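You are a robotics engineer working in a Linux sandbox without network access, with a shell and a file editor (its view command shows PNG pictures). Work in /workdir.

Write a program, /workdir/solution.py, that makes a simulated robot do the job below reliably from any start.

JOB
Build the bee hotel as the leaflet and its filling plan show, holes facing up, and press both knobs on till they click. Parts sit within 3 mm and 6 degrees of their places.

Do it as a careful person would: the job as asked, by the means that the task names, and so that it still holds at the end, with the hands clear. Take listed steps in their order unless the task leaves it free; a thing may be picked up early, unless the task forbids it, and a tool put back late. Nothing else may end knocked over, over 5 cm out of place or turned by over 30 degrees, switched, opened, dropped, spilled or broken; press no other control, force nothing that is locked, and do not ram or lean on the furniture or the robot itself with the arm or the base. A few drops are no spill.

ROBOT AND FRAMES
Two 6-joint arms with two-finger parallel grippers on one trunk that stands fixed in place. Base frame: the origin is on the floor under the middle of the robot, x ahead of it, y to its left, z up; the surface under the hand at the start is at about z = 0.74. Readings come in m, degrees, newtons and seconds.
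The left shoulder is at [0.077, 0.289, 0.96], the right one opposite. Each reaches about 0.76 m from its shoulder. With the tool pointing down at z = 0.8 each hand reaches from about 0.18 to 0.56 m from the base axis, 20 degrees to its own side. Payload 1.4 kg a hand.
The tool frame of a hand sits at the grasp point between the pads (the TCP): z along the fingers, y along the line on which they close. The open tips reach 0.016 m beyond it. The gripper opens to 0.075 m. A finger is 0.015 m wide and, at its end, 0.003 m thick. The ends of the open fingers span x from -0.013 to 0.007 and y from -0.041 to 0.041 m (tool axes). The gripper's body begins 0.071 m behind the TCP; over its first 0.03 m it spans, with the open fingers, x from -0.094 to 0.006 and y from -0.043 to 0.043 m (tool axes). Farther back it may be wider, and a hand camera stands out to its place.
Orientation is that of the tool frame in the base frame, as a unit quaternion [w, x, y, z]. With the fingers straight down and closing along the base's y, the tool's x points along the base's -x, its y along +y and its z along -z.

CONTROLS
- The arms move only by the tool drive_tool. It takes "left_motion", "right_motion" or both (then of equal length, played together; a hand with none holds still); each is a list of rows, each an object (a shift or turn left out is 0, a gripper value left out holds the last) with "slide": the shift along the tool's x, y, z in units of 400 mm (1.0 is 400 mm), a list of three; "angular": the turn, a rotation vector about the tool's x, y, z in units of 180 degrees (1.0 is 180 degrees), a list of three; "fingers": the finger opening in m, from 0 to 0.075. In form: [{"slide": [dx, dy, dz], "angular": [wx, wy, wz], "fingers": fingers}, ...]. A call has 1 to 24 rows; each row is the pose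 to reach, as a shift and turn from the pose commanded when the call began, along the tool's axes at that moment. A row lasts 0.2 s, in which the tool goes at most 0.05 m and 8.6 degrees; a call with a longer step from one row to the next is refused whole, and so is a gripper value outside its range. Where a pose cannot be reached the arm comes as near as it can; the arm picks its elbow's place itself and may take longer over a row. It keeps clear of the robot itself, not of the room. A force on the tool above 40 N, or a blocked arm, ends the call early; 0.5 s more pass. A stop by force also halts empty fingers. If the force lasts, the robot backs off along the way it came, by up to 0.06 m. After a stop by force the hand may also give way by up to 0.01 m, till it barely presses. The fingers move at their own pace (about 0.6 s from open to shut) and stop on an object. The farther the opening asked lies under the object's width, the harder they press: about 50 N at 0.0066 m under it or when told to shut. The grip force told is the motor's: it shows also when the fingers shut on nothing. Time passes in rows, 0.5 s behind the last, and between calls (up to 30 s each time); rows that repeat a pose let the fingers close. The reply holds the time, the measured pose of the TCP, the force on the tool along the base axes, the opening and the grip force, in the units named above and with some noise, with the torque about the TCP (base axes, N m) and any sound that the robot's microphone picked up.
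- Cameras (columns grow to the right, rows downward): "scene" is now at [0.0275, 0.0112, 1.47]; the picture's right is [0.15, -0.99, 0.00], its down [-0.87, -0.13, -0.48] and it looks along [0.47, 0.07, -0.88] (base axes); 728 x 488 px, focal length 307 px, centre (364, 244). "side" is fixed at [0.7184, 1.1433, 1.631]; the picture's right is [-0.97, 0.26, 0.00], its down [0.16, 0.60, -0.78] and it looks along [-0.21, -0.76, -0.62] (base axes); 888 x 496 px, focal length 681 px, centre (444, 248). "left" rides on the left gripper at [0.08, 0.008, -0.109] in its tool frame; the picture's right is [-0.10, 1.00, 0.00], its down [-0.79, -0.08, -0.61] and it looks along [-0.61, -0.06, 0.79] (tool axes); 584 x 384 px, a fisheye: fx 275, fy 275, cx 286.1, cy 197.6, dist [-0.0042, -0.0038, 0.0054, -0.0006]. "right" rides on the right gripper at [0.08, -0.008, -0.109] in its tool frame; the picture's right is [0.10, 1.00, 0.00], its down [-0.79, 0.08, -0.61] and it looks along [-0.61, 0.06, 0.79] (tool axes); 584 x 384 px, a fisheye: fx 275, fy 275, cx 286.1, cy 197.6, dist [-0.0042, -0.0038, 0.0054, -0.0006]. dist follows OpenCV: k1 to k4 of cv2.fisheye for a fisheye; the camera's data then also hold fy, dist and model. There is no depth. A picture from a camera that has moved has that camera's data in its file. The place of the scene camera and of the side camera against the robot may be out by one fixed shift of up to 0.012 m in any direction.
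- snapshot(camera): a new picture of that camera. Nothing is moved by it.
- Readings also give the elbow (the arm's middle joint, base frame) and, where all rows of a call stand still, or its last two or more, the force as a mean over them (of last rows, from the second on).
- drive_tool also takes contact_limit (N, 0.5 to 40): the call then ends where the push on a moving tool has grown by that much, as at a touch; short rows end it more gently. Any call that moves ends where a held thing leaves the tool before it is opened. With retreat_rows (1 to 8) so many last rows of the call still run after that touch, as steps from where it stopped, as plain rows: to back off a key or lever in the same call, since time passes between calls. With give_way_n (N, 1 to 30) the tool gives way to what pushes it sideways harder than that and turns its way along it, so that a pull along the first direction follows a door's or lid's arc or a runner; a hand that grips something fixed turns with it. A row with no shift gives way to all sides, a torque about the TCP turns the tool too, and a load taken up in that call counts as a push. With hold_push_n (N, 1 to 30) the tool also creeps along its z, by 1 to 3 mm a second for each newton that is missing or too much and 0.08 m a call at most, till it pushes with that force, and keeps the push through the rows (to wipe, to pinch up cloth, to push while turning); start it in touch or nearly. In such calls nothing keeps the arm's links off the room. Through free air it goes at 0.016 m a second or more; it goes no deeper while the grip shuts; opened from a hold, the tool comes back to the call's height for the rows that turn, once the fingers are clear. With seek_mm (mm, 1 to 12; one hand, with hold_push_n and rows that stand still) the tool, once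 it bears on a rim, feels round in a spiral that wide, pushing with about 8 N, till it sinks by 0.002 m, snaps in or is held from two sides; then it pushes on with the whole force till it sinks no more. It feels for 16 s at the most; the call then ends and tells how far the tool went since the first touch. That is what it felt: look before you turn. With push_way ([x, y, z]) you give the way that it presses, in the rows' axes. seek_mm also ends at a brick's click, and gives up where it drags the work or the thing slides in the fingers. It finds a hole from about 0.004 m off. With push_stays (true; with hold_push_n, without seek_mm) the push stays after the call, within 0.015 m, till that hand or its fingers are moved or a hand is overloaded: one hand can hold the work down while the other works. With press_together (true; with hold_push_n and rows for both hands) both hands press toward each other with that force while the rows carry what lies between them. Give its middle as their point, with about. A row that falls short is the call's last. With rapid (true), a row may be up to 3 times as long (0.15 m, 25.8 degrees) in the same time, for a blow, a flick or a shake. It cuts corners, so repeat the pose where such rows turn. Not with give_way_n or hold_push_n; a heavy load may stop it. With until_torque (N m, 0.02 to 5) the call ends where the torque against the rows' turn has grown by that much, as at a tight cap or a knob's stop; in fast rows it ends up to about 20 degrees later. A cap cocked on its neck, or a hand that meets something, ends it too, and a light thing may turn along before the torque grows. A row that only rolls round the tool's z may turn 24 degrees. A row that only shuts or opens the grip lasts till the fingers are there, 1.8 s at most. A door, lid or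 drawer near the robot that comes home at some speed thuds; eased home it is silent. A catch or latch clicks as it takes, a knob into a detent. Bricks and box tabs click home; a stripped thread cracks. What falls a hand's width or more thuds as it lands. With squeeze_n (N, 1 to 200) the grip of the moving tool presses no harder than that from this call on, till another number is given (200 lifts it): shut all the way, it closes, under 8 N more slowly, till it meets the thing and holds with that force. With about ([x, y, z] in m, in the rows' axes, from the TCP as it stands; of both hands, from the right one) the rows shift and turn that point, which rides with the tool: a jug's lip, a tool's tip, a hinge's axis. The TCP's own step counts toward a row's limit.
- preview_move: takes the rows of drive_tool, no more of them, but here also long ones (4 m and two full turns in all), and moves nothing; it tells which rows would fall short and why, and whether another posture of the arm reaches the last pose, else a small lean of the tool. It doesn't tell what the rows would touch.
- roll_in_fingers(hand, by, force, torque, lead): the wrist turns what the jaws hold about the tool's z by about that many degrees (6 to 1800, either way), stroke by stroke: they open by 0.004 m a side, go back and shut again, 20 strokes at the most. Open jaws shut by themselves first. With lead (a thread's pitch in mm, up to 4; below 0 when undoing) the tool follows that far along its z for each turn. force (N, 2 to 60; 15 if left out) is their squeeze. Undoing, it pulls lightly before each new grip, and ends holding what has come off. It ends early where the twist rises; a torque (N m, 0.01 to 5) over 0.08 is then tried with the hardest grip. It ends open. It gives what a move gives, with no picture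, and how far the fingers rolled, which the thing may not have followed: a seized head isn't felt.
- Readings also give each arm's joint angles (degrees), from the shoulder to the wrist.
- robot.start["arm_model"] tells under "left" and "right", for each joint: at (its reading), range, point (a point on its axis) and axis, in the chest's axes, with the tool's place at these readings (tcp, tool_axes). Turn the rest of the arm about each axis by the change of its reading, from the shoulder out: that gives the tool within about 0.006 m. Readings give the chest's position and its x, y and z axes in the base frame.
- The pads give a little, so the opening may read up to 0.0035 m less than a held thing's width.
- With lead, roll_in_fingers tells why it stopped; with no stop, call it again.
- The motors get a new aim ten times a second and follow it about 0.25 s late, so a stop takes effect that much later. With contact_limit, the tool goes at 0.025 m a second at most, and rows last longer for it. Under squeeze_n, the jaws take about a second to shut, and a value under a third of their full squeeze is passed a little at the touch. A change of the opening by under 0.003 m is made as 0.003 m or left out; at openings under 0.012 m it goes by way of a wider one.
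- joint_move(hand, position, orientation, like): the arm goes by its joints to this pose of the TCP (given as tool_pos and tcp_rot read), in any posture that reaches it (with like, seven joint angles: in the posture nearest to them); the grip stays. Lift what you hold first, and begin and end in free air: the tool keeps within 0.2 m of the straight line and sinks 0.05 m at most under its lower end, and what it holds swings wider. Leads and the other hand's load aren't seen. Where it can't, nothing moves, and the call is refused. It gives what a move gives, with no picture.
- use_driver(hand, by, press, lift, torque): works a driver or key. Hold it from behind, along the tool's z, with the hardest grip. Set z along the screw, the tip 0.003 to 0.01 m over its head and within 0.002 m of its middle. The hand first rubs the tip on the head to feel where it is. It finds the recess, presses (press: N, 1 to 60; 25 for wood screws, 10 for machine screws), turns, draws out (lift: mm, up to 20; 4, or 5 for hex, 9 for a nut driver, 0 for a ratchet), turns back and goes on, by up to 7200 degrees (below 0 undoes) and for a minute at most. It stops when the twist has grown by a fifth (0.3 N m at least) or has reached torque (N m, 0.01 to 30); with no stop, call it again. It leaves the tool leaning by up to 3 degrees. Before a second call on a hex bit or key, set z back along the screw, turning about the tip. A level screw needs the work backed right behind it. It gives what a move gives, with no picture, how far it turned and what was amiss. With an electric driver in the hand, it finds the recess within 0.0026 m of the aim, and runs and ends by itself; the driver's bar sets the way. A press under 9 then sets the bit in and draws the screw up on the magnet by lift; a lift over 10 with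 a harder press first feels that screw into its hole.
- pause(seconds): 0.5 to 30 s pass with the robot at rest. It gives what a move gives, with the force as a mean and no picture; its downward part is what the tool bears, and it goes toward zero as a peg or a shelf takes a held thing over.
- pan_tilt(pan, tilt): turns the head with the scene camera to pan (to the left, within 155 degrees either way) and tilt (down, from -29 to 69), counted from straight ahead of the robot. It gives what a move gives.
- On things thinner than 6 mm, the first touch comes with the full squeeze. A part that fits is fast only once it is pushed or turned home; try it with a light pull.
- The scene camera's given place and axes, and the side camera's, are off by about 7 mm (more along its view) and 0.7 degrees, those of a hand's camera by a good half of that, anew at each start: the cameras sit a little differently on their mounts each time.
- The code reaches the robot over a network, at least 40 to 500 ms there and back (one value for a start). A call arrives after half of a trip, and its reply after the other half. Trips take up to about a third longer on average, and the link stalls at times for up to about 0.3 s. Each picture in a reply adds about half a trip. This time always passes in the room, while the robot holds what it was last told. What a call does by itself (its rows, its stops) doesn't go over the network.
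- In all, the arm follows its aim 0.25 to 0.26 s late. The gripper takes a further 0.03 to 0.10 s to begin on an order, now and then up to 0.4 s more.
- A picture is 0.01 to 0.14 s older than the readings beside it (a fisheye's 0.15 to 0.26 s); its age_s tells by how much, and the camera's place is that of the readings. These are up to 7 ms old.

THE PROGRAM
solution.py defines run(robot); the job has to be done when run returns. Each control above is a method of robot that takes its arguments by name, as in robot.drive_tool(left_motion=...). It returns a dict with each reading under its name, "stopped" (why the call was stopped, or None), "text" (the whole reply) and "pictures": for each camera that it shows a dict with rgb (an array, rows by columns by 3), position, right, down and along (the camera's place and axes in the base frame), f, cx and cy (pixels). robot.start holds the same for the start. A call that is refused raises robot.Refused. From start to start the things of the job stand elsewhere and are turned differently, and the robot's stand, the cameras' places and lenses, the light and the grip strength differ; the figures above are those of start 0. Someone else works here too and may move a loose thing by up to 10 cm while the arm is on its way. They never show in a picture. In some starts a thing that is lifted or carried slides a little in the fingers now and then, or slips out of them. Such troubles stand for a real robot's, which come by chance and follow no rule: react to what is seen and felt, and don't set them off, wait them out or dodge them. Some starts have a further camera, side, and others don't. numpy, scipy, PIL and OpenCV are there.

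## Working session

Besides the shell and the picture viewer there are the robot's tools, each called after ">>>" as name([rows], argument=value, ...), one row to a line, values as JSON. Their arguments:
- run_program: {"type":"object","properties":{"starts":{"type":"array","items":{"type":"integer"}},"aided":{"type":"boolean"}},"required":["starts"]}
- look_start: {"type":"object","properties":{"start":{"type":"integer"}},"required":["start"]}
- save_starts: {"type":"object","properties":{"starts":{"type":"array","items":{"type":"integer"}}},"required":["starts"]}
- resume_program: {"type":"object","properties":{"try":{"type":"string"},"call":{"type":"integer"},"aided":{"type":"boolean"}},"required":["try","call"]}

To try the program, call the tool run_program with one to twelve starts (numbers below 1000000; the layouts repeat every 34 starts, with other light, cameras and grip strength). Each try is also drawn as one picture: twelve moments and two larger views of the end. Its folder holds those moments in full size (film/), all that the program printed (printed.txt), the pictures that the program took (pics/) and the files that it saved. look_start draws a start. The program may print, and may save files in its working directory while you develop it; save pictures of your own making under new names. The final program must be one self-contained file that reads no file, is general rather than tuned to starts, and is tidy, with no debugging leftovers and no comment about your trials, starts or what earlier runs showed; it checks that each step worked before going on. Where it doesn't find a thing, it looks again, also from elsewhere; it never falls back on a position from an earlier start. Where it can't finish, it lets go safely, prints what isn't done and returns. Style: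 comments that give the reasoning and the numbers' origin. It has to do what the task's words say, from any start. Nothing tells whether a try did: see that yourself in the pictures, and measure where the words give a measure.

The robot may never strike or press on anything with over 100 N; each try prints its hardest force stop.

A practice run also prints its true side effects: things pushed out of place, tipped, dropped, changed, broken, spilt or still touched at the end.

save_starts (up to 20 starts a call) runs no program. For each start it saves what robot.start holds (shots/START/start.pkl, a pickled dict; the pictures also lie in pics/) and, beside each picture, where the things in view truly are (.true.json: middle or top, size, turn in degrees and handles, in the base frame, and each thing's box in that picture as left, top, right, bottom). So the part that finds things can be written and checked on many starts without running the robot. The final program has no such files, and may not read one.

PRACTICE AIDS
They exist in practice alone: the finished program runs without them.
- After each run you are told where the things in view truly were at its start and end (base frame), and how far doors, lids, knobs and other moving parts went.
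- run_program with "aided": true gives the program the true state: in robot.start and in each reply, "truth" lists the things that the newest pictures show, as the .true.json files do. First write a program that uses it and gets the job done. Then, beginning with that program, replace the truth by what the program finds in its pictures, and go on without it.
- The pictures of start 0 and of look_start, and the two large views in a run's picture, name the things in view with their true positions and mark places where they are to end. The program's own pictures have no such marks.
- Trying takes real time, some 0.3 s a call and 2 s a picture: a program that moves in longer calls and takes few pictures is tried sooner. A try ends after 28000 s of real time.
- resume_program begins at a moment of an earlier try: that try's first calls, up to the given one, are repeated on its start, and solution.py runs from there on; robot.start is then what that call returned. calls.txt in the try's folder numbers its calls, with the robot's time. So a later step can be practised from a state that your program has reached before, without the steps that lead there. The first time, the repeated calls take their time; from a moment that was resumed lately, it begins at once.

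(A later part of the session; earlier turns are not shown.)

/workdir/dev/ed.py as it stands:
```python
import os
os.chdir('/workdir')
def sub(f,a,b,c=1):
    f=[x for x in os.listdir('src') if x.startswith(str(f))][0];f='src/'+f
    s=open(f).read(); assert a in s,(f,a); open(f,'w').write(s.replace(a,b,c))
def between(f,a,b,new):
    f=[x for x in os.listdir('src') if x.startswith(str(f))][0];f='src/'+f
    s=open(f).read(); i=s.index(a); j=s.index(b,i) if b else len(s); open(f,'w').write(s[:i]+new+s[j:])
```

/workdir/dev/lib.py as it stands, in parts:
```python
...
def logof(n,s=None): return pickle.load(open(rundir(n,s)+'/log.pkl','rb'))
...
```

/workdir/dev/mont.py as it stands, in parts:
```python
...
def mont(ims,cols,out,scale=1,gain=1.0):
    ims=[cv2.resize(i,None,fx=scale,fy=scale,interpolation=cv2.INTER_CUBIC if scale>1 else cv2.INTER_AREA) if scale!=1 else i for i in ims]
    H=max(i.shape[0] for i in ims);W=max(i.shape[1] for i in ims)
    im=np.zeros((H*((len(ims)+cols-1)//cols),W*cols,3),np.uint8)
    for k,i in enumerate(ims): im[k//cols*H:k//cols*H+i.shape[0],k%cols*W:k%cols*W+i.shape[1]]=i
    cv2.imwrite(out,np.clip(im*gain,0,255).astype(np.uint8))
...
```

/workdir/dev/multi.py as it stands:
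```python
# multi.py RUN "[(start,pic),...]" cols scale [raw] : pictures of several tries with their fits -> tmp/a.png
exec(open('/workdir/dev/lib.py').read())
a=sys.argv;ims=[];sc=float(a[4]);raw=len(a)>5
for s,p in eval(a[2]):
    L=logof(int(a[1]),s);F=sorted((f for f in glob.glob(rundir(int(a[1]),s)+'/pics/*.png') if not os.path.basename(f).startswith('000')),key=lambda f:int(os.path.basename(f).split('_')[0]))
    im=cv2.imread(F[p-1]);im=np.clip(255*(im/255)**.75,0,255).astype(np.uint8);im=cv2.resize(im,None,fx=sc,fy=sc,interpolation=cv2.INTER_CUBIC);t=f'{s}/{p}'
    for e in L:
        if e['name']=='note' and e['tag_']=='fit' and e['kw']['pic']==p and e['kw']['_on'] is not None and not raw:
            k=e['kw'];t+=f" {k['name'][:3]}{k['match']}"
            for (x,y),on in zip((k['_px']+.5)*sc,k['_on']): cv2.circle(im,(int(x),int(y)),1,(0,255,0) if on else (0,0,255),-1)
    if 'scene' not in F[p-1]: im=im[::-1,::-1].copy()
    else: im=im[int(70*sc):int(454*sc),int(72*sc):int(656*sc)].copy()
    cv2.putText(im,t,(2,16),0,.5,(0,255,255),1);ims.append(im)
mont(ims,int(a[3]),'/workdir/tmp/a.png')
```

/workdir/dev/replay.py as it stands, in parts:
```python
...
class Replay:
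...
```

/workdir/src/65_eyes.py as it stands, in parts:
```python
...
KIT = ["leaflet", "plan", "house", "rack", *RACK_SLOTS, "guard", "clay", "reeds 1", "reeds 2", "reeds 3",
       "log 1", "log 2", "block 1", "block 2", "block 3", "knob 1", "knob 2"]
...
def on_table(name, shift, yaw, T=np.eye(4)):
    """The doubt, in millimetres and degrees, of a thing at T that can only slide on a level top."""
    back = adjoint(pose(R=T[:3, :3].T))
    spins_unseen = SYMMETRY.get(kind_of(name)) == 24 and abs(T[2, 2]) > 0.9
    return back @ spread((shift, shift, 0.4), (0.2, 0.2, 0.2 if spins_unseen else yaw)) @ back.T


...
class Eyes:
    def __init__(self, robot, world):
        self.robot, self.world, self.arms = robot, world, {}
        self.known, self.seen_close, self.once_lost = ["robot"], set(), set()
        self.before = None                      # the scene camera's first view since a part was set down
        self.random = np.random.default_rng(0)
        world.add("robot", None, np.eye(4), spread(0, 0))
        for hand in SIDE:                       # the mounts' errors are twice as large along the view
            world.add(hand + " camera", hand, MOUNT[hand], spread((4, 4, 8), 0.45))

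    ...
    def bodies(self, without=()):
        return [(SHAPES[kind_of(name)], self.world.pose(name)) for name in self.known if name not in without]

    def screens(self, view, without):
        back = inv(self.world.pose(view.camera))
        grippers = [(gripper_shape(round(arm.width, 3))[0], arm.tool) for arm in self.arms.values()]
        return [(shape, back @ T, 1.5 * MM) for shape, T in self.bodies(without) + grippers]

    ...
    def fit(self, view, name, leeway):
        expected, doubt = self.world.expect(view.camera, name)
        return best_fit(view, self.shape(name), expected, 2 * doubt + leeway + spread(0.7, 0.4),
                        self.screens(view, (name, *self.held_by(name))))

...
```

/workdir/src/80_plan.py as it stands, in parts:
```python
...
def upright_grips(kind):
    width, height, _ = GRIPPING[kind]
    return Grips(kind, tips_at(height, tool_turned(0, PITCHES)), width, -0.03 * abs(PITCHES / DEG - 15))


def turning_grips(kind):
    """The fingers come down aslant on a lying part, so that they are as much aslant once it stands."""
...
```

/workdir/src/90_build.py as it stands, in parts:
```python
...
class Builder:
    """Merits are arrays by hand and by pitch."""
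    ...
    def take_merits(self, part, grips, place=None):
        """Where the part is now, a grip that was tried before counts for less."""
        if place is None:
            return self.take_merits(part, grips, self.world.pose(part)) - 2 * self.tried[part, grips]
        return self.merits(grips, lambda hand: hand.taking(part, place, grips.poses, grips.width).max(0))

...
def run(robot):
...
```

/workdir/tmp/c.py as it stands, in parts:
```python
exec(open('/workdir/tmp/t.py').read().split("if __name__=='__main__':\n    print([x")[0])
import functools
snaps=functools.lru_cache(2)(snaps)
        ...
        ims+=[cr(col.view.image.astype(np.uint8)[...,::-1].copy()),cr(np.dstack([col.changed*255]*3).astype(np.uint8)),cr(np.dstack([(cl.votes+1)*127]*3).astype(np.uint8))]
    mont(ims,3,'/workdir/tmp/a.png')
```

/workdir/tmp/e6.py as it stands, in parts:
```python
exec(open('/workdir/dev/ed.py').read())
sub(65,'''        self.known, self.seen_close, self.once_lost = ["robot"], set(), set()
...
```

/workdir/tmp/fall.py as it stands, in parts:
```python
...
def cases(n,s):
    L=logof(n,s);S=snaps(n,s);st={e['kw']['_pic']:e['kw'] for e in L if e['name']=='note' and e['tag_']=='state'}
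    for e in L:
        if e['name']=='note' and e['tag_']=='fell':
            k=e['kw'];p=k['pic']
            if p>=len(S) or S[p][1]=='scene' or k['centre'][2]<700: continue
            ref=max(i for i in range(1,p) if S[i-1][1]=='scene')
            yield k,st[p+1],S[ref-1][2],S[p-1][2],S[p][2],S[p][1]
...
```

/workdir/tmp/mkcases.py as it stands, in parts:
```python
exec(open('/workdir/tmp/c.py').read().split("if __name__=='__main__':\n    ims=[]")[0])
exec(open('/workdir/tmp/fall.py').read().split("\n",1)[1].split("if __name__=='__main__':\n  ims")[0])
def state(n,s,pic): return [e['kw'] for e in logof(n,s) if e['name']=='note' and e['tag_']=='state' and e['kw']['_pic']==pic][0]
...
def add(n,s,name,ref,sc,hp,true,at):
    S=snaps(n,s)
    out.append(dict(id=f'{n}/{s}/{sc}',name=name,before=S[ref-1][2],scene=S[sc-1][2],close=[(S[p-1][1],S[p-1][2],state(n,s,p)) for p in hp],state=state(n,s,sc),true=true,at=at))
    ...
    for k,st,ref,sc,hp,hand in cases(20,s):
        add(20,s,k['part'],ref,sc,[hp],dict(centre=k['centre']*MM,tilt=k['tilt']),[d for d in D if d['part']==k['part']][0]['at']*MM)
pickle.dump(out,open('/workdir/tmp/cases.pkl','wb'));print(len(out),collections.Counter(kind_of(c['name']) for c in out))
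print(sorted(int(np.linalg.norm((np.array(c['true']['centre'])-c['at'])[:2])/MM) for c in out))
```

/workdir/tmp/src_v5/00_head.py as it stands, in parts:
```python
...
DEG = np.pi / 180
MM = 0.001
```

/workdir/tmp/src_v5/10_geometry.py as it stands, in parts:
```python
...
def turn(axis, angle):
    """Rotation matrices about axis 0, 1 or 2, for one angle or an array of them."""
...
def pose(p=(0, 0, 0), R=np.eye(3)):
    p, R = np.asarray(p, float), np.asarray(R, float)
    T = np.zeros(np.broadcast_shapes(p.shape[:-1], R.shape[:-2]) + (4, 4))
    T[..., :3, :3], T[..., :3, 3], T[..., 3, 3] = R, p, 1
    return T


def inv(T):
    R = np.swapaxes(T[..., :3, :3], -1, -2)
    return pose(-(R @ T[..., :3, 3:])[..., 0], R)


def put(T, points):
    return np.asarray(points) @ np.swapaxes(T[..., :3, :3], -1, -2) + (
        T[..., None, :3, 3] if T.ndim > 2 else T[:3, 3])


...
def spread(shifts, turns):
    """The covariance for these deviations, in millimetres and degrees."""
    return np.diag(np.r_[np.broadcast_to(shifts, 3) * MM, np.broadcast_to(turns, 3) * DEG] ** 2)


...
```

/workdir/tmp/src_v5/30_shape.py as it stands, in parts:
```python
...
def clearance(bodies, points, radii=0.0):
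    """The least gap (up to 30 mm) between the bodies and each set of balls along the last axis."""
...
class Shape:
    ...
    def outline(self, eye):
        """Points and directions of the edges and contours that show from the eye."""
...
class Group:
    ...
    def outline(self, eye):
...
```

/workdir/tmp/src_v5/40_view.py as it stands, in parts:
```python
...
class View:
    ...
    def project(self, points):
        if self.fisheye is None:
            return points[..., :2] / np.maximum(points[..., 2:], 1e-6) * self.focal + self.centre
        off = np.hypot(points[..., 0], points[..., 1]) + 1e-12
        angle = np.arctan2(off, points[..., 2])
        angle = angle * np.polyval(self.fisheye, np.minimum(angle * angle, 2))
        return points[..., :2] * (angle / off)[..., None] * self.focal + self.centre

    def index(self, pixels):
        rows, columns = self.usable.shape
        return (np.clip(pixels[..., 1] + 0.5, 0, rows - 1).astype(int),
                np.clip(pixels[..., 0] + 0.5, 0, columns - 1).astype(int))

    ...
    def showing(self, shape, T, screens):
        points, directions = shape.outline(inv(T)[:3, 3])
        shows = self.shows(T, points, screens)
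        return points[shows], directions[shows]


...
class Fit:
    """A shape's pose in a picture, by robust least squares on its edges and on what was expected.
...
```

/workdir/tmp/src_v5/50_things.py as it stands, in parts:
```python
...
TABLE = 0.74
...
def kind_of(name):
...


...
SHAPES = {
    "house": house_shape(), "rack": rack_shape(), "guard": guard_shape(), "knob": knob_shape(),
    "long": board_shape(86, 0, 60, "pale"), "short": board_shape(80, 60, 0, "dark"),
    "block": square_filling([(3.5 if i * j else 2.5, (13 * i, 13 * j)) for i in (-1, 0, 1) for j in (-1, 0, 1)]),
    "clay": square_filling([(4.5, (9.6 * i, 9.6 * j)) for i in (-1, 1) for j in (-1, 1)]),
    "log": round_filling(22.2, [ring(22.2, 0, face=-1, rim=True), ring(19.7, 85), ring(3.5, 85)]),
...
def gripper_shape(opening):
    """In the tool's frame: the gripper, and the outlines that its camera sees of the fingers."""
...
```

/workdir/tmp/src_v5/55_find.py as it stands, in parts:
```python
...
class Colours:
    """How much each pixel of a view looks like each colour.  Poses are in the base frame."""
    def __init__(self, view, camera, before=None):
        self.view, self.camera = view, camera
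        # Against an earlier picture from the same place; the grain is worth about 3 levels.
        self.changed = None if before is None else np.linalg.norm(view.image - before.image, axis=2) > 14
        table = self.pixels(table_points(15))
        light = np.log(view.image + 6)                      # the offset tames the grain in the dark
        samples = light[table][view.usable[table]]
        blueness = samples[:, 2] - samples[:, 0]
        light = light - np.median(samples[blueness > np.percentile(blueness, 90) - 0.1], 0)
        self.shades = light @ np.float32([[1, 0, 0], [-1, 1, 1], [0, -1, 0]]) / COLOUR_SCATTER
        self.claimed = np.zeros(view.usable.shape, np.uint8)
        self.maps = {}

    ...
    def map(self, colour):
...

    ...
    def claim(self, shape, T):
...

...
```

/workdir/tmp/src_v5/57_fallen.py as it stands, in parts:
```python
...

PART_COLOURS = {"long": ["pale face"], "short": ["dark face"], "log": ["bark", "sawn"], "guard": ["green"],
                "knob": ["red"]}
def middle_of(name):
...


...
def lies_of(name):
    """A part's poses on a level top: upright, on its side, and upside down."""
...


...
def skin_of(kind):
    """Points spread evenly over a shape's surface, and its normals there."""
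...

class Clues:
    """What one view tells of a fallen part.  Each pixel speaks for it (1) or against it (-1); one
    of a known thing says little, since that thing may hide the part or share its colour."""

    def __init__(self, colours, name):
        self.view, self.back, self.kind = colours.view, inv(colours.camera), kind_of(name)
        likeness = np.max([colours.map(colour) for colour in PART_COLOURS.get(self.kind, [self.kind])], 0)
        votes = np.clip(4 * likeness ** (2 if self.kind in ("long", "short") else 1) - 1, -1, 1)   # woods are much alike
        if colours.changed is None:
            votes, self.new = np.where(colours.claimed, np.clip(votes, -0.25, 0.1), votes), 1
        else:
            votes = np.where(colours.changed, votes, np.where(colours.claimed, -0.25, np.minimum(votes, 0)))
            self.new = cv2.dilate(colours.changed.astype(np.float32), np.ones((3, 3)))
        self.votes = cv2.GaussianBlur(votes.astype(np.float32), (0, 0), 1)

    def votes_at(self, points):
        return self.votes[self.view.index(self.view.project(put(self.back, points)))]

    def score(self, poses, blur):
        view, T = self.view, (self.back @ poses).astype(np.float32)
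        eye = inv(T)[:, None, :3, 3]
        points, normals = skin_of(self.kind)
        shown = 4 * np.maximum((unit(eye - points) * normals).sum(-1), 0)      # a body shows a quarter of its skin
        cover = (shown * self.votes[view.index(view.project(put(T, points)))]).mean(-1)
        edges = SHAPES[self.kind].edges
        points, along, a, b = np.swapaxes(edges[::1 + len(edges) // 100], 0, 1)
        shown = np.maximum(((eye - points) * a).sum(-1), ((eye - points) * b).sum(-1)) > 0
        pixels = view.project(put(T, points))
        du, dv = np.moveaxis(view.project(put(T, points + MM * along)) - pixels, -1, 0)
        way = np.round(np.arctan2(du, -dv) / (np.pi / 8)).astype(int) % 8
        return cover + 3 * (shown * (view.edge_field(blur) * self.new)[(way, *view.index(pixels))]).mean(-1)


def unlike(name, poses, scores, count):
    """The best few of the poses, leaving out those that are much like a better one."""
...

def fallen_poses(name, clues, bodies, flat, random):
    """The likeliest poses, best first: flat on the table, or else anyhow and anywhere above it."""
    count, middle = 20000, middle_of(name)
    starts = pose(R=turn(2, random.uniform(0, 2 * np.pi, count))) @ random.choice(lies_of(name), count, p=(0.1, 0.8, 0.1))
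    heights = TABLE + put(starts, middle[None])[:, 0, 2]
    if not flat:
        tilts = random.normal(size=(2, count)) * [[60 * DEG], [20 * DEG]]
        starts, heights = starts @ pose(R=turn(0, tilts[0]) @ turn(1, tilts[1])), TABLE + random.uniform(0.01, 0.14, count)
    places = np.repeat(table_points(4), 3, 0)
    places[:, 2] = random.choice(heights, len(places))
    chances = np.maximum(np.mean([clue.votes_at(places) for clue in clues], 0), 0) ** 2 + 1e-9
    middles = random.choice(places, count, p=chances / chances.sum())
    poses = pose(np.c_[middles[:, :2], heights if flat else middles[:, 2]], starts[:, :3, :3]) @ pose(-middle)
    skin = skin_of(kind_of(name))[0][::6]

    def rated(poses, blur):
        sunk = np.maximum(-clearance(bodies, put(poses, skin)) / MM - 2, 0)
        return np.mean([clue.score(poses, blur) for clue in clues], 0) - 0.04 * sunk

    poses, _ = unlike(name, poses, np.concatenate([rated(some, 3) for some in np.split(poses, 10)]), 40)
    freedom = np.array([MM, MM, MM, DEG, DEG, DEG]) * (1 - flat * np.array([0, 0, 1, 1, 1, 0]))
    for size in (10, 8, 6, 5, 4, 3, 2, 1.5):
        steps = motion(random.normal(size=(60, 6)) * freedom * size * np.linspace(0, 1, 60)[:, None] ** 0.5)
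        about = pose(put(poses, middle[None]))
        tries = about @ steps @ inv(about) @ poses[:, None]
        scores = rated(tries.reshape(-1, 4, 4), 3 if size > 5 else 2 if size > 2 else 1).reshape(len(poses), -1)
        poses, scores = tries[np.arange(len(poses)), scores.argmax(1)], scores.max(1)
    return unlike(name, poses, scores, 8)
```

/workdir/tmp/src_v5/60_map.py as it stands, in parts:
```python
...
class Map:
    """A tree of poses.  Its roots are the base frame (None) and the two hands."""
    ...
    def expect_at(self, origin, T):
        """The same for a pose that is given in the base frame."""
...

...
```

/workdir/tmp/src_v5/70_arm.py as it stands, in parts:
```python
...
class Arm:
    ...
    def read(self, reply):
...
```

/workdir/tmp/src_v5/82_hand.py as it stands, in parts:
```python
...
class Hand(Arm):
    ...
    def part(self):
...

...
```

```bash
cd /workdir && python3 - <<'EOF'
s=open('tmp/mkcases.py').read()
s=s.replace("""        add(20,s,k['part'],ref,sc,[hp],""","""        p=k['pic'];ref=max(i for i in range(1,p) if snaps(20,s)[i-1][1]=='scene')
        add(20,s,k['part'],ref,p,[p+1],""")
open('tmp/mkcases.py','w').write(s)
EOF
python3 tmp/mkcases.py
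cat > tmp/ends.py <<'EOF'
# crops of end faces at each 'ends' note, rectified
exec(open('/workdir/tmp/c.py').read().split("if __name__=='__main__':\n    ims=[]")[0])
D=[]
for n,ss in ((22,range(12)),(21,(95,105,115,121,122,125))):
  for s in ss:
    L=logof(n,s);fit={};cnt=collections.Counter()
    for e in L:
        if e['name']!='note': continue
        k=e['kw']
        if e['tag_']=='fit' and k['_cam']!='scene camera': fit[k['name']]=k
        if e['tag_']=='ends':
            f=fit[k['part']];key=(k['part'],round(k['facing']/4),round(k['ratio']/4))
            cnt[key]+=1
            if cnt[key]>1: continue
            x=snaps(n,s)[f['pic']-1];v=View(x[2]);T=f['_pose'];z=2*middle_of(k['part'])[2]*(k['facing']>0)
            g=np.stack(np.meshgrid(np.linspace(-24,24,72),np.linspace(-24,24,72)),-1)*MM
            px=v.project(put(T,np.dstack([g,np.full((72,72),z)]).reshape(-1,3))).reshape(72,72,2).astype(np.float32)
            D.append((kind_of(k['part']),f"{s}/{f['pic']}",k['facing'],k['ratio'],cv2.remap(v.image,px,None,cv2.INTER_LINEAR),np.linalg.norm(T[:3,3])))
D.sort(key=lambda d:(d[0],d[3]));pickle.dump(D,open('/workdir/tmp/ends.pkl','wb'))
ims=[]
for k,i,f,r,im,d in D:
    im=np.pad((255*(im/255)**.75).astype(np.uint8)[...,::-1],((12,0),(0,2),(0,0))).copy();cv2.putText(im,f"{f:.0f} r{r:.0f}",(0,10),0,.38,(0,255,255),1);ims.append(im)
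print(len(ims));mont(ims,16,'/workdir/tmp/a.png')
EOF
python3 tmp/ends.py
```

```text
84 Counter({'block': 17, 'long': 15, 'short': 11, 'clay': 10, 'knob': 10, 'log': 9, 'reeds': 9, 'guard': 3})
[2, 3, 4, 4, 5, 7, 7, 8, 11, 12, 12, 13, 16, 20, 20, 22, 22, 23, 29, 30, 30, 31, 31, 32, 35, 40, 40, 41, 42, 43, 44, 44, 46, 48, 53, 53, 53, 57, 59, 61, 61, 64, 66, 69, 70, 71, 71, 72, 72, 72, 73, 74, 75, 75, 76, 77, 79, 81, 82, 82, 83, 83, 84, 87, 88, 88, 90, 91, 92, 94, 97, 98, 99, 100, 101, 112, 117, 120, 123, 146, 150, 162, 162, 163]
80
```

View /workdir/tmp/a.png

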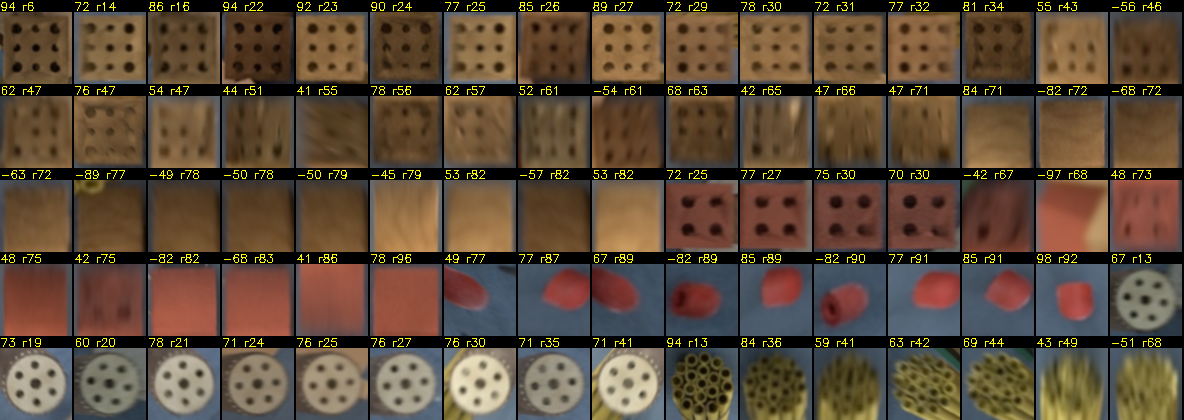

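```bash
cd /workdir && cat > tmp/ends2.py <<'EOF'
exec(open('/workdir/tmp/c.py').read().split("if __name__=='__main__':\n    ims=[]")[0])
D=pickle.load(open('/workdir/tmp/ends.pkl','rb'))
g=np.linspace(-24,24,72);R=np.hypot(*np.meshgrid(g,g))
o=collections.defaultdict(list)
for k,i,f,r,im,d in D:
    l=np.log(im.sum(2)+18);b=cv2.GaussianBlur(l,(0,0),1.5)-cv2.GaussianBlur(l,(0,0),4)
    o[k].append(f"{f:.0f}:{b[R<15].std()*1000:.0f}")
for k in o: print(k,' '.join(o[k]))
print([(t['name'][:5],t.get('tilt')) for t in snaps(22,11)[-1][4]] ,[ (t['name'][:5],t.get('tilt')) for t in [x for x in snaps(22,11) if x[1]=='scene'][-1][4]])
C=pickle.load(open('/workdir/tmp/cases.pkl','rb'));ims=[]
for c in C:
    if kind_of(c['name']) in('reeds','log','knob'):
        h,p,st=c['close'][0];w=Map();w.__dict__.update(st['_w']);v=View(p);x,y=v.project(put(inv(w.pose(h+' camera')),np.array(c['true']['centre'])));r=60 if c['name'][0]!='k' else 30
        im=cv2.getRectSubPix((255*(p['rgb']/255)**.7).astype(np.uint8)[...,::-1].copy(),(2*r,2*r),(float(x),float(y)));im=cv2.resize(im,(180,180),interpolation=cv2.INTER_CUBIC)[::-1,::-1].copy()
        cv2.putText(im,f"{c['id']} t{c['true'].get('tilt')}",(2,12),0,.4,(0,255,255),1);ims.append((c['name'],im))
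mont([i for _,i in sorted(ims,key=lambda x:x[0][:3])],7,'/workdir/tmp/a.png')
EOF
python3 tmp/ends2.py
```

```text
block 94:227 72:186 86:139 94:186 92:160 90:135 77:164 85:109 89:148 72:150 78:123 72:130 77:140 81:98 55:79 -56:60 62:79 76:77 54:69 44:73 41:38 78:72 62:66 52:62 -54:58 68:86 42:67 47:42 47:52 84:19 -82:20 -68:19 -63:17 -89:18 -49:11 -50:11 -50:14 -45:16 53:9 -57:14 53:9
clay 72:191 77:187 75:170 70:166 -42:53 -97:16 48:40 48:6 42:34 -82:4 -68:4 41:5 78:5
knob 49:33 77:20 67:27 -82:53 85:24 -82:61 77:20 85:26 98:34
log 67:208 73:232 60:201 78:198 71:171 76:159 76:176 76:159 71:161 71:160
reeds 94:246 84:134 59:95 63:138 69:128 43:88 -51:64
[('long ', 0), ('short', 0), ('long ', 0), ('short', 0), ('drill', 0), ('clay ', 0), ('drill', 0), ('reed ', 0), ('drill', 0), ('reed ', 0), ('drill', 0), ('reed ', 0), ('drill', 0), ('bird ', 0), ('red k', 0), ('red k', 89)] [('long ', 0), ('short', 0), ('long ', 0), ('short', 0), ('drill', 0), ('clay ', 0), ('drill', 0), ('reed ', 0), ('drill', 0), ('reed ', 0), ('drill', 0), ('reed ', 0), ('drill', 0), ('bird ', 0), ('red k', 0), ('red k', 89)]
```

View /workdir/tmp/a.png

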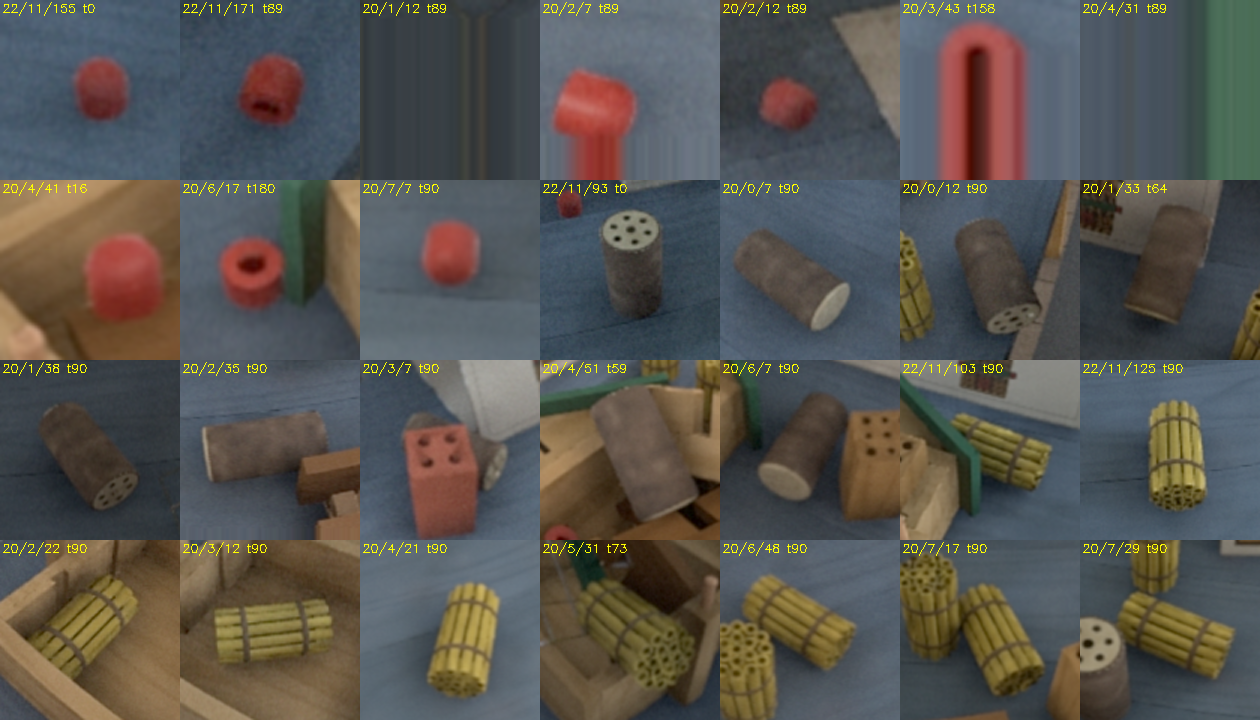

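```bash
cd /workdir && cat > tmp/e7.py <<'EOF'
exec(open('/workdir/dev/ed.py').read())
sub(55,'''        # Against an earlier picture from the same place; the grain is worth about 3 levels.
        self.changed = None if before is None else np.linalg.norm(view.image - before.image, axis=2) > 14
''','''        self.changed = None
        if before is not None:                  # an earlier picture; the grain is worth about 3 levels
            exposure = np.median((view.image + 6) / (before.image + 6), (0, 1))
            self.changed = np.linalg.norm(view.image + 6 - exposure * (before.image + 6), axis=2) > 14
''')
between(57,'class Clues:','    def votes_at','''class Clues:
    """What one view tells of a fallen part.  Each pixel speaks for it (1) or against it (-1); one
    of a known thing says little, since that thing may hide the part or share its colour."""

    def __init__(self, colours, name, screens):
        self.view, self.back, self.kind, self.screens = colours.view, inv(colours.camera), kind_of(name), screens
        likeness = np.max([colours.map(colour) for colour in PART_COLOURS.get(self.kind, [self.kind])], 0)
        votes = np.clip(4 * likeness - 1, -1, 1)
        self.new = np.ones(votes.shape, np.float32)         # the worth of an edge: little, if it is a known one
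        for shape, T, _ in screens[1:]:
            points, _ = self.view.showing(shape, T, [screen for screen in screens if screen[1] is not T])
            for pixel in self.view.project(put(T, points)).round().astype(int).tolist():
                cv2.circle(self.new, pixel, 2, 0.3, -1)
        if colours.changed is None:
            votes = np.where(colours.claimed, np.clip(votes, -0.25, 0.1), votes)
        else:
            votes = np.where(colours.changed, votes, np.where(colours.claimed, -0.25, np.minimum(votes, 0)))
            self.new = cv2.dilate(colours.changed.astype(np.float32), np.ones((3, 3)))
        self.votes = cv2.GaussianBlur(votes.astype(np.float32), (0, 0), 1)

    def support(self, fit):
        """The share of the whole outline that lies on new edges, less the share that lies on none."""
        if not fit.match:
            return 0.0
        whole = len(SHAPES[self.kind].outline(inv(fit.pose)[:3, 3])[0])
        return np.where(fit.on_edge, self.new[self.view.index(fit.pixels)], -1).sum() / whole

''')
sub(57,'''def fallen_poses(name, clues, bodies, flat, random):
    """The likeliest poses, best first: flat on the table, or else anyhow and anywhere above it."""
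    count, middle = 20000, middle_of(name)
''','''def fallen_poses(name, clues, bodies, last, flat, random):
    """The likeliest poses, best first: flat on the table, or else anyhow and anywhere above it."""
    count, middle = 20000, middle_of(name)

    def nearness(points):                       # to where it was last: few things roll farther than 0.15 m
        return 1 / (1 + (np.linalg.norm((points - last)[..., :2], axis=-1) / 0.2) ** 4)

''')
sub(57,"0), 0) ** 2 + 1e-9","0), 0) ** 2 * nearness(places) + 1e-9")
sub(57,"for clue in clues], 0) - 0.04 * sunk","for clue in clues], 0) - 0.04 * sunk + 0.25 * (nearness(put(poses, middle[None])[:, 0]) - 1)")
sub(57,"    return unlike(name, poses, scores, 8)","    return unlike(name, poses, scores, 20)")
sub(57,'''{"long": ["pale face"], "short": ["dark face"],''','''{"long": ["pale face"], "short": ["dark face", "dark"],''')
EOF
python3 tmp/e7.py; cat > tmp/ev.py <<'EOF'
exec(open('/workdir/tmp/t.py').read().split("if __name__=='__main__':\n    print([x")[0])
cv2.setNumThreads(1)
R0=Replay(22,0)
def at_state(st):
    b=Builder(R0);b.world.__dict__.update({k:(dict(v) if isinstance(v,dict) else v) for k,v in st['_w'].items()});b.world.cov=b.world.cov.astype(float);b.eyes.known=list(st['_known'])
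    for h in b.hands: h.width=st['_width'][h.hand]
    return b
def clues_of(b,name,pic,cam,before=None):
    v=View(pic,cam+' camera');c=Colours(v,b.world.pose(v.camera),before and View(before))
    if name in b.eyes.known: b.eyes.known.remove(name)
    for sh,T in b.eyes.bodies(['robot']): c.claim(sh,T)
    if cam!='scene': c.claim(gripper_shape(0.075)[0],b.world.pose(cam))
    return Clues(c,name,b.eyes.screens(v,()))
def one(c):
    name=c['name'];t=time.time();h,p,st=c['close'][0];b=at_state(st);true=np.array(c['true']['centre']);rng=np.random.default_rng(1)
    sc=clues_of(at_state(c['state']),name,c['scene'],'scene',c['before']);cl=clues_of(b,name,p,h)
    P,_=fallen_poses(name,[sc],b.eyes.bodies(),c['at'],False,rng);e0=np.linalg.norm(put(P[0],middle_of(name))-true)/MM
    inview=cl.view.usable[cl.view.index(cl.view.project(put(cl.back,true)))];rows=[]
    for flat in (True,False):
        for T,score in zip(*fallen_poses(name,[sc,cl],b.eyes.bodies(),c['at'],flat,rng)):
            doubt=on_table(name,4,6,T) if flat else spread(4,5)
            ex,cd=b.world.expect_at(cl.view.camera,T);fit=Fit(cl.view,SHAPES[kind_of(name)],ex,doubt+cd,cl.screens);U=inv(cl.back)@fit.pose
            f2=Fit(sc.view,SHAPES[kind_of(name)],sc.back@U,spread(2.5,1.5),sc.screens)
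            rows.append((flat,score,fit.match,cl.support(fit),f2.match,sc.support(f2),np.linalg.norm(put(U,middle_of(name))-true)/MM,np.arccos(np.clip(U[2,2],-1,1))/DEG,U,fit.pose))
    return dict(id=c['id'],name=name,true=c['true'],e0=e0,inview=inview,rows=rows,time=time.time()-t)
if __name__=='__main__':
    import multiprocessing as mp
    C=[c for c in pickle.load(open('/workdir/tmp/cases.pkl','rb')) if len(sys.argv)<2 or kind_of(c['name']) in sys.argv[1]]
    with mp.Pool(2) as p: R=p.map(one,C,1)
    pickle.dump(R,open('/workdir/tmp/ev.pkl','wb'));print(np.mean([r['time'] for r in R]))
EOF
cat > tmp/ev2.py <<'EOF'
import pickle,numpy as np,sys
R=pickle.load(open('/workdir/tmp/ev.pkl','rb'))
def good(r,x):
    t=r['true'].get('tilt',0);k=r['name'].split()[0];dt=abs(x[7]-t)
    if k in('block','clay','log','reeds'): dt=min(dt,abs(180-x[7]-t))
    return x[6]<22 and dt<12
def merit(x): return x[1]+x[3]+0.3*x[5]+0.25*x[0]
ok=0;n=0
for r in R:
    if not r['inview']: print(r['id'],r['name'],'not in view; e0',int(r['e0']));continue
    b=max(r['rows'],key=merit);G=[x for x in r['rows'] if good(r,x)];n+=1;ok+=good(r,b)
    f=lambda x:f"{'f' if x[0] else 'x'} s{x[1]:.2f} m{x[2]:.2f} u{x[3]:.2f} u'{x[5]:.2f} e{x[6]:.0f} t{x[7]:.0f}"
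    if not good(r,b) or r['e0']>60 or b[3]<0.3: print(r['id'],r['name'],f"z{r['true']['centre'][2]*1e3-740:.0f} t{r['true'].get('tilt')} e0={r['e0']:.0f} |",f(b),'OK' if good(r,b) else '| '+(f(max(G,key=merit)) if G else 'none'))
print(ok,n)
EOF
export OMP_NUM_THREADS=1 OPENBLAS_NUM_THREADS=1; timeout 570 python3 tmp/ev.py && python3 tmp/ev2.py
```

```text
(no output)
```

```bash
cd /workdir && export OMP_NUM_THREADS=1 OPENBLAS_NUM_THREADS=1; cat > tmp/pr.py <<'EOF'
exec(open('/workdir/tmp/ev.py').read().split("if __name__=='__main__':\n    import mult")[0])
import cProfile,pstats
C=pickle.load(open('/workdir/tmp/cases.pkl','rb'))
cProfile.run('one(C[0])','/tmp/p');pstats.Stats('/tmp/p').sort_stats('cumtime').print_stats(14)
EOF
python3 tmp/pr.py | cut -c1-130 | tail -20
```

```text
   Ordered by: cumulative time
   List reduced from 328 to 14 due to restriction <14>

   ncalls  tottime  percall  cumtime  percall filename:lineno(function)
        1    0.000    0.000   15.262   15.262 {built-in method builtins.exec}
        1    0.003    0.003   15.262   15.262 <string>:1(<module>)
        1    0.002    0.002   15.259   15.259 <string>:14(one)
        3    0.047    0.016   11.593    3.864 /workdir/src/57_fallen.py:94(fallen_poses)
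       54    0.006    0.000   11.220    0.208 /workdir/src/57_fallen.py:113(rated)
       90    1.732    0.019    7.040    0.078 /workdir/src/57_fallen.py:68(score)
    39870    4.513    0.000    4.513    0.000 {method 'reduce' of 'numpy.ufunc' objects}
       54    0.869    0.016    4.112    0.076 /workdir/src/30_shape.py:86(clearance)
       56    0.039    0.001    3.214    0.057 /workdir/src/40_view.py:126(__init__)
     2243    2.543    0.001    2.809    0.001 /workdir/src/40_view.py:25(project)
     2118    0.902    0.000    2.209    0.001 /workdir/src/30_shape.py:25(gaps)
       56    0.157    0.003    1.660    0.030 /workdir/src/40_view.py:93(search)
    12070    0.011    0.000    1.625    0.000 {method 'max' of 'numpy.ndarray' objects}
```

```bash
cd /workdir && export OMP_NUM_THREADS=1 OPENBLAS_NUM_THREADS=1; python3 tmp/ev.py && python3 tmp/ev2.py
```

```text
12.56871216353916
22/0/19 short 2 z40 t46 e0=16 | f s0.51 m0.75 u0.04 u'0.13 e33 t90 | none
22/3/7 long 1 z44 t10 e0=141 | x s0.76 m0.93 u0.73 u'0.79 e11 t9 OK
22/4/13 long 1 z43 t9 e0=96 | x s0.97 m0.88 u0.70 u'0.97 e17 t10 OK
22/5/7 long 1 z36 t0 e0=4 | x s0.36 m0.95 u0.86 u'0.44 e36 t162 | f s0.53 m0.75 u0.33 u'0.57 e9 t0
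22/8/7 long 2 z52 t15 e0=116 | f s0.11 m0.00 u0.00 u'-0.05 e94 t180 | none
22/10/7 long 2 z40 t48 e0=24 | x s0.63 m0.71 u0.37 u'0.56 e33 t133 | none
22/11/155 knob 1 z11 t0 e0=107 | f s1.24 m0.86 u0.71 u'0.94 e6 t180 | f s0.92 m0.96 u0.92 u'0.93 e6 t0
22/11/171 knob 2 z12 t89 e0=26 | x s1.18 m0.88 u0.76 u'0.89 e6 t168 | f s0.72 m0.90 u0.79 u'1.00 e3 t90
21/108/19 short 1 z52 t5 e0=28 | x s0.98 m0.91 u0.66 u'0.91 e8 t19 | none
20/0/42 short 1 z85 t45 e0=41 | f s0.70 m0.00 u0.00 u'0.00 e97 t90 | x s0.79 m0.25 u-0.51 u'-0.33 e15 t48
20/0/47 block 3 z30 t90 e0=37 | f s0.56 m0.71 u0.24 u'0.55 e17 t90 OK
20/1/7 long 1 not in view; e0 14
20/1/12 knob 1 not in view; e0 6
20/1/43 block 2 z54 t37 e0=45 | f s0.54 m0.69 u0.34 u'0.52 e53 t0 | none
20/2/7 knob 1 z12 t89 e0=103 | f s0.37 m0.91 u0.54 u'1.00 e13 t90 OK
20/2/12 knob 2 z12 t89 e0=87 | f s0.32 m1.00 u1.00 u'0.86 e15 t90 OK
20/2/17 long 2 not in view; e0 16
20/3/43 knob 1 not in view; e0 144
20/4/12 block 3 z30 t90 e0=74 | f s0.68 m0.80 u0.36 u'0.30 e12 t90 OK
20/4/31 knob 1 not in view; e0 11
20/4/36 short 1 z45 t90 e0=77 | x s0.72 m0.51 u-0.05 u'0.65 e61 t81 | none
20/4/41 knob 2 z83 t16 e0=63 | x s0.51 m0.82 u0.65 u'0.37 e12 t87 | x s0.54 m0.61 u0.21 u'0.45 e13 t24
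20/5/31 reeds 2 z90 t73 e0=27 | f s0.27 m0.90 u0.79 u'0.12 e217 t90 | x s0.56 m0.73 u0.42 u'0.87 e2 t106
20/6/26 short 2 z54 t98 e0=16 | f s0.53 m0.00 u0.00 u'0.00 e59 t91 | x s0.76 m0.27 u-0.47 u'0.25 e11 t88
20/7/34 long 1 not in view; e0 4
20/7/39 long 2 not in view; e0 17
64 77
```

```bash
cd /workdir && export OMP_NUM_THREADS=1 OPENBLAS_NUM_THREADS=1; cat > tmp/cov.py <<'EOF'
exec(open('/workdir/tmp/ev.py').read().split("if __name__=='__main__':\n    import mult")[0])
def job(s):
    L=logof(21,s);rng=np.random.default_rng(s);st=None;out=[]
    for e in L:
        if e['name']!='note': continue
        if e['tag_']=='state': st=e['kw']
        if e['tag_']=='choose' and e['kw']['to'] is not None and e['kw']['part'] not in [o[0] for o in out]:
            name=e['kw']['part'];kind=kind_of(name)
            if kind=='guard': continue
            b=at_state(st);P=b.world.pose(name);b.eyes.known.remove(name);bodies=b.eyes.bodies();b.eyes.known.append(name);n=0
            for _ in range(40):
                a=rng.uniform(0,2*np.pi);d=rng.uniform(.03,.11)
                T=pose([P[0,3]+d*np.cos(a),P[1,3]+d*np.sin(a),TABLE],turn(2,rng.uniform(0,2*np.pi)))@lies_of(name)[1]
                if clearance([x for x in bodies if x[0] is not SHAPES['robot']],put(T,skin_of(kind)[0]))<0 or T[0,3]<.17: continue
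                def best(T): return max(b.take_merits(name,g,T).max() for g in [upright_grips(kind),turning_grips(kind)])
                m=best(T);tw=nb=None
                if m<2:
                    c=pose(put(T,middle_of(name)));tw=max(best(c@pose(R=turn(2,y*DEG))@inv(c)@T) for y in (-22,22))
                    K=list(b.eyes.known);nb=-99
                    for o in K:
                        if o!=name and o in KIT[4:] and b.world.parent[o]!='house' and np.linalg.norm(b.world.pose(o)[:3,3]-T[:3,3])<.2:
                            b.eyes.known=[k for k in K if k!=o];nb=max(nb,best(T))
                    b.eyes.known=K
                out.append((name,m,tw,nb,T[:2,3]));n+=1
                if n==2: break
    return out
if __name__=='__main__':
    import multiprocessing as mp
    with mp.Pool(2) as p: R=sum(p.map(job,[91,95,104,105,115,120,121,122,123,124],1),[])
    for k in ('long','short','block','clay','log','reeds','knob'):
        r=[x for x in R if kind_of(x[0])==k];bad=[x for x in r if x[1]<2]
        print(k,len(r),'bad',len(bad),' '.join(f"({x[1]:.0f} t{x[2]:.0f} n{x[3]:.0f} {x[4][0]*100:.0f},{x[4][1]*100:.0f})" for x in bad))
EOF
time python3 tmp/cov.py
```

```text
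long 11 bad 4 (-4 t-4 n-4 22,-34) (-3 t-2 n-3 20,-32) (-4 t-1 n-4 24,-40) (-1 t-2 n-1 21,-24)
short 7 bad 3 (1 t-1 n5 49,-45) (-1 t3 n12 51,-42) (-0 t-1 n6 50,-46)
block 60 bad 11 (-0 t1 n14 41,-56) (-12 t4 n-12 54,-57) (-12 t-12 n-12 70,19) (-9 t14 n-9 73,16) (-7 t5 n-7 66,-27) (-1 t7 n-1 61,-27) (-12 t-5 n-12 69,22) (-12 t-12 n-12 69,38) (-12 t4 n-12 62,-31) (-4 t8 n14 62,-17) (-5 t1 n-1 38,-17)
clay 20 bad 4 (-12 t14 n-12 64,29) (-12 t8 n-12 60,9) (-12 t-2 n-12 64,31) (-2 t8 n-99 19,49)
log 40 bad 2 (-1 t-1 n-99 25,12) (-2 t-1 n-99 20,1)
reeds 60 bad 4 (-13 t4 n14 58,-44) (-12 t9 n-99 64,-45) (-2 t11 n14 55,-45) (-1 t9 n9 67,-29)
knob 40 bad 4 (-12 t-12 n-99 74,12) (-4 t-1 n-99 17,40) (-4 t5 n-99 32,7) (-1 t7 n-99 19,8)
real	0m16.686s
user	0m30.528s
sys	0m0.425s
```

```bash
cd /workdir && python3 - <<'EOF'
import pickle,numpy as np,re
for s,lo,hi in ((5,126,142),(8,66,83)):
    L=pickle.load(open(f'runs/022_start{s}/log.pkl','rb'));c=0
    for e in L[1:]:
        if e['name']=='note':
            if lo<=c<=hi and e['tag_']=='SHORT' and s==5 and c<134: print('   ',re.findall(r'[^\n]*out of reach[^\n]*',e['kw']['_text'])[0][:330])
            continue
        c+=1
        if lo<=c<=hi and 'rep' in e and e['name']!='snapshot':
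            h='left' if s==5 else 'right';r=e['rep'];k=e['kw']
            print(s,c,e['name'][:5],[(x[0],len(v)) for x,v in k.items() if 'motion' in x],np.round(r[h+'_tool_pos'],3),np.round(r[h+'_joint angles']).astype(int),(r['stopped'] or '')[:20])
EOF
python3 dev/multi.py 22 "[(10,38),(10,44),(10,46),(10,47)]" 4 0.66
```

```text
5 126 drive [('l', 24)] [0.348 0.16  0.963] [25 18  0 86 77 99 50] 
5 127 drive [('l', 24)] [ 0.169 -0.071  0.869] [ 73  40   0  76  72 103  70] 
    left hand out of reach, approached as far as the arm can: row 9 (row 9: the arm would meet the robot's body; short by 0.01 m and 1.0 degrees)
5 129 drive [('l', 12)] [ 0.169 -0.072  0.87 ] [ 73  40   0  76  72 103  70] 
    left hand out of reach, approached as far as the arm can: row 1 (row 1: the arm would meet the robot's body; short by 0.003 m and 0.0 degrees)
5 131 drive [('l', 12)] [ 0.162 -0.083  0.911] [ 75  41   0  65  82 103  72] 
5 132 drive [('l', 24)] [0.279 0.492 1.032] [-42   7   0  85  81  94  24] 
5 133 drive [('l', 17)] [0.02  0.529 1.055] [-100  -10    0   96   79   90    0] 
5 134 joint [] [0.02  0.529 1.056] [-100  -10    0   96   79   90    0] 
5 135 joint [] [0.02  0.529 1.056] [-100  -10    0   96   79   90    0] 
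5 137 drive [('l', 24)] [0.432 0.167 0.952] [17 37  0 62 83 96 48] 
5 138 drive [('l', 24)] [ 0.173 -0.138  0.85 ] [74 61  0 43 85 99 72] 
5 139 joint [] [ 0.173 -0.138  0.85 ] [74 60  0 43 85 99 72] 
5 140 drive [('l', 16)] [ 0.173 -0.138  0.85 ] [74 60  0 43 85 99 72] 
5 141 joint [] [ 0.173 -0.138  0.85 ] [74 60  0 43 85 99 72] 
5 142 drive [('l', 16)] [ 0.173 -0.138  0.85 ] [74 60  0 43 85 99 72] 
8 67 drive [('r', 24)] [ 0.14  -0.54   1.042] [-72  -8   0  98  74  90   0] 
8 68 drive [('r', 12)] [ 0.018 -0.529  1.058] [-100  -10    0   95   80   90    0] 
8 69 drive [('r', 24)] [ 0.518 -0.218  0.944] [ 4 50  0 43 78 76 17] 
8 70 drive [('r', 14)] [0.501 0.02  0.857] [29 68  0 30 66 73 21] stopped in row 12 (r
8 71 joint [] [0.494 0.015 0.846] [29 69  0 30 68 73 21] 
8 72 drive [('r', 12)] [0.486 0.009 0.852] [29 67  0 31 69 72 21] stopped in row 3 (ri
8 73 joint [] [0.484 0.008 0.849] [29 68  0 30 70 72 21] 
8 74 drive [('r', 13)] [0.505 0.003 0.884] [27 65  0 29 69 72 19] stopped in row 8 (ri
8 75 joint [] [0.5   0.    0.874] [27 66  0 29 70 72 19] 
8 76 drive [('r', 11)] [ 0.512 -0.     0.903] [27 63  0 29 69 72 18] stopped in row 6 (ri
8 77 joint [] [ 0.509 -0.002  0.894] [27 64  0 28 70 72 18] 
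8 78 drive [('r', 11)] [ 0.503 -0.009  0.889] [26 64  0 29 71 72 18] stopped in row 5 (ri
8 79 joint [] [ 0.502 -0.009  0.89 ] [26 64  0 29 71 72 18] 
8 80 drive [('r', 11)] [ 0.513 -0.02   0.94 ] [25 58  0 29 72 72 16] 
8 81 drive [('r', 24)] [ 0.237 -0.591  1.056] [-63  11   0  75  77  81   4] 
8 82 drive [('r', 14)] [ 0.015 -0.53   1.047] [-102   -9    0   97   78   87   -2] 
8 83 joint [] [ 0.017 -0.526  1.053] [-101  -10    0   96   80   90   -1] 
```

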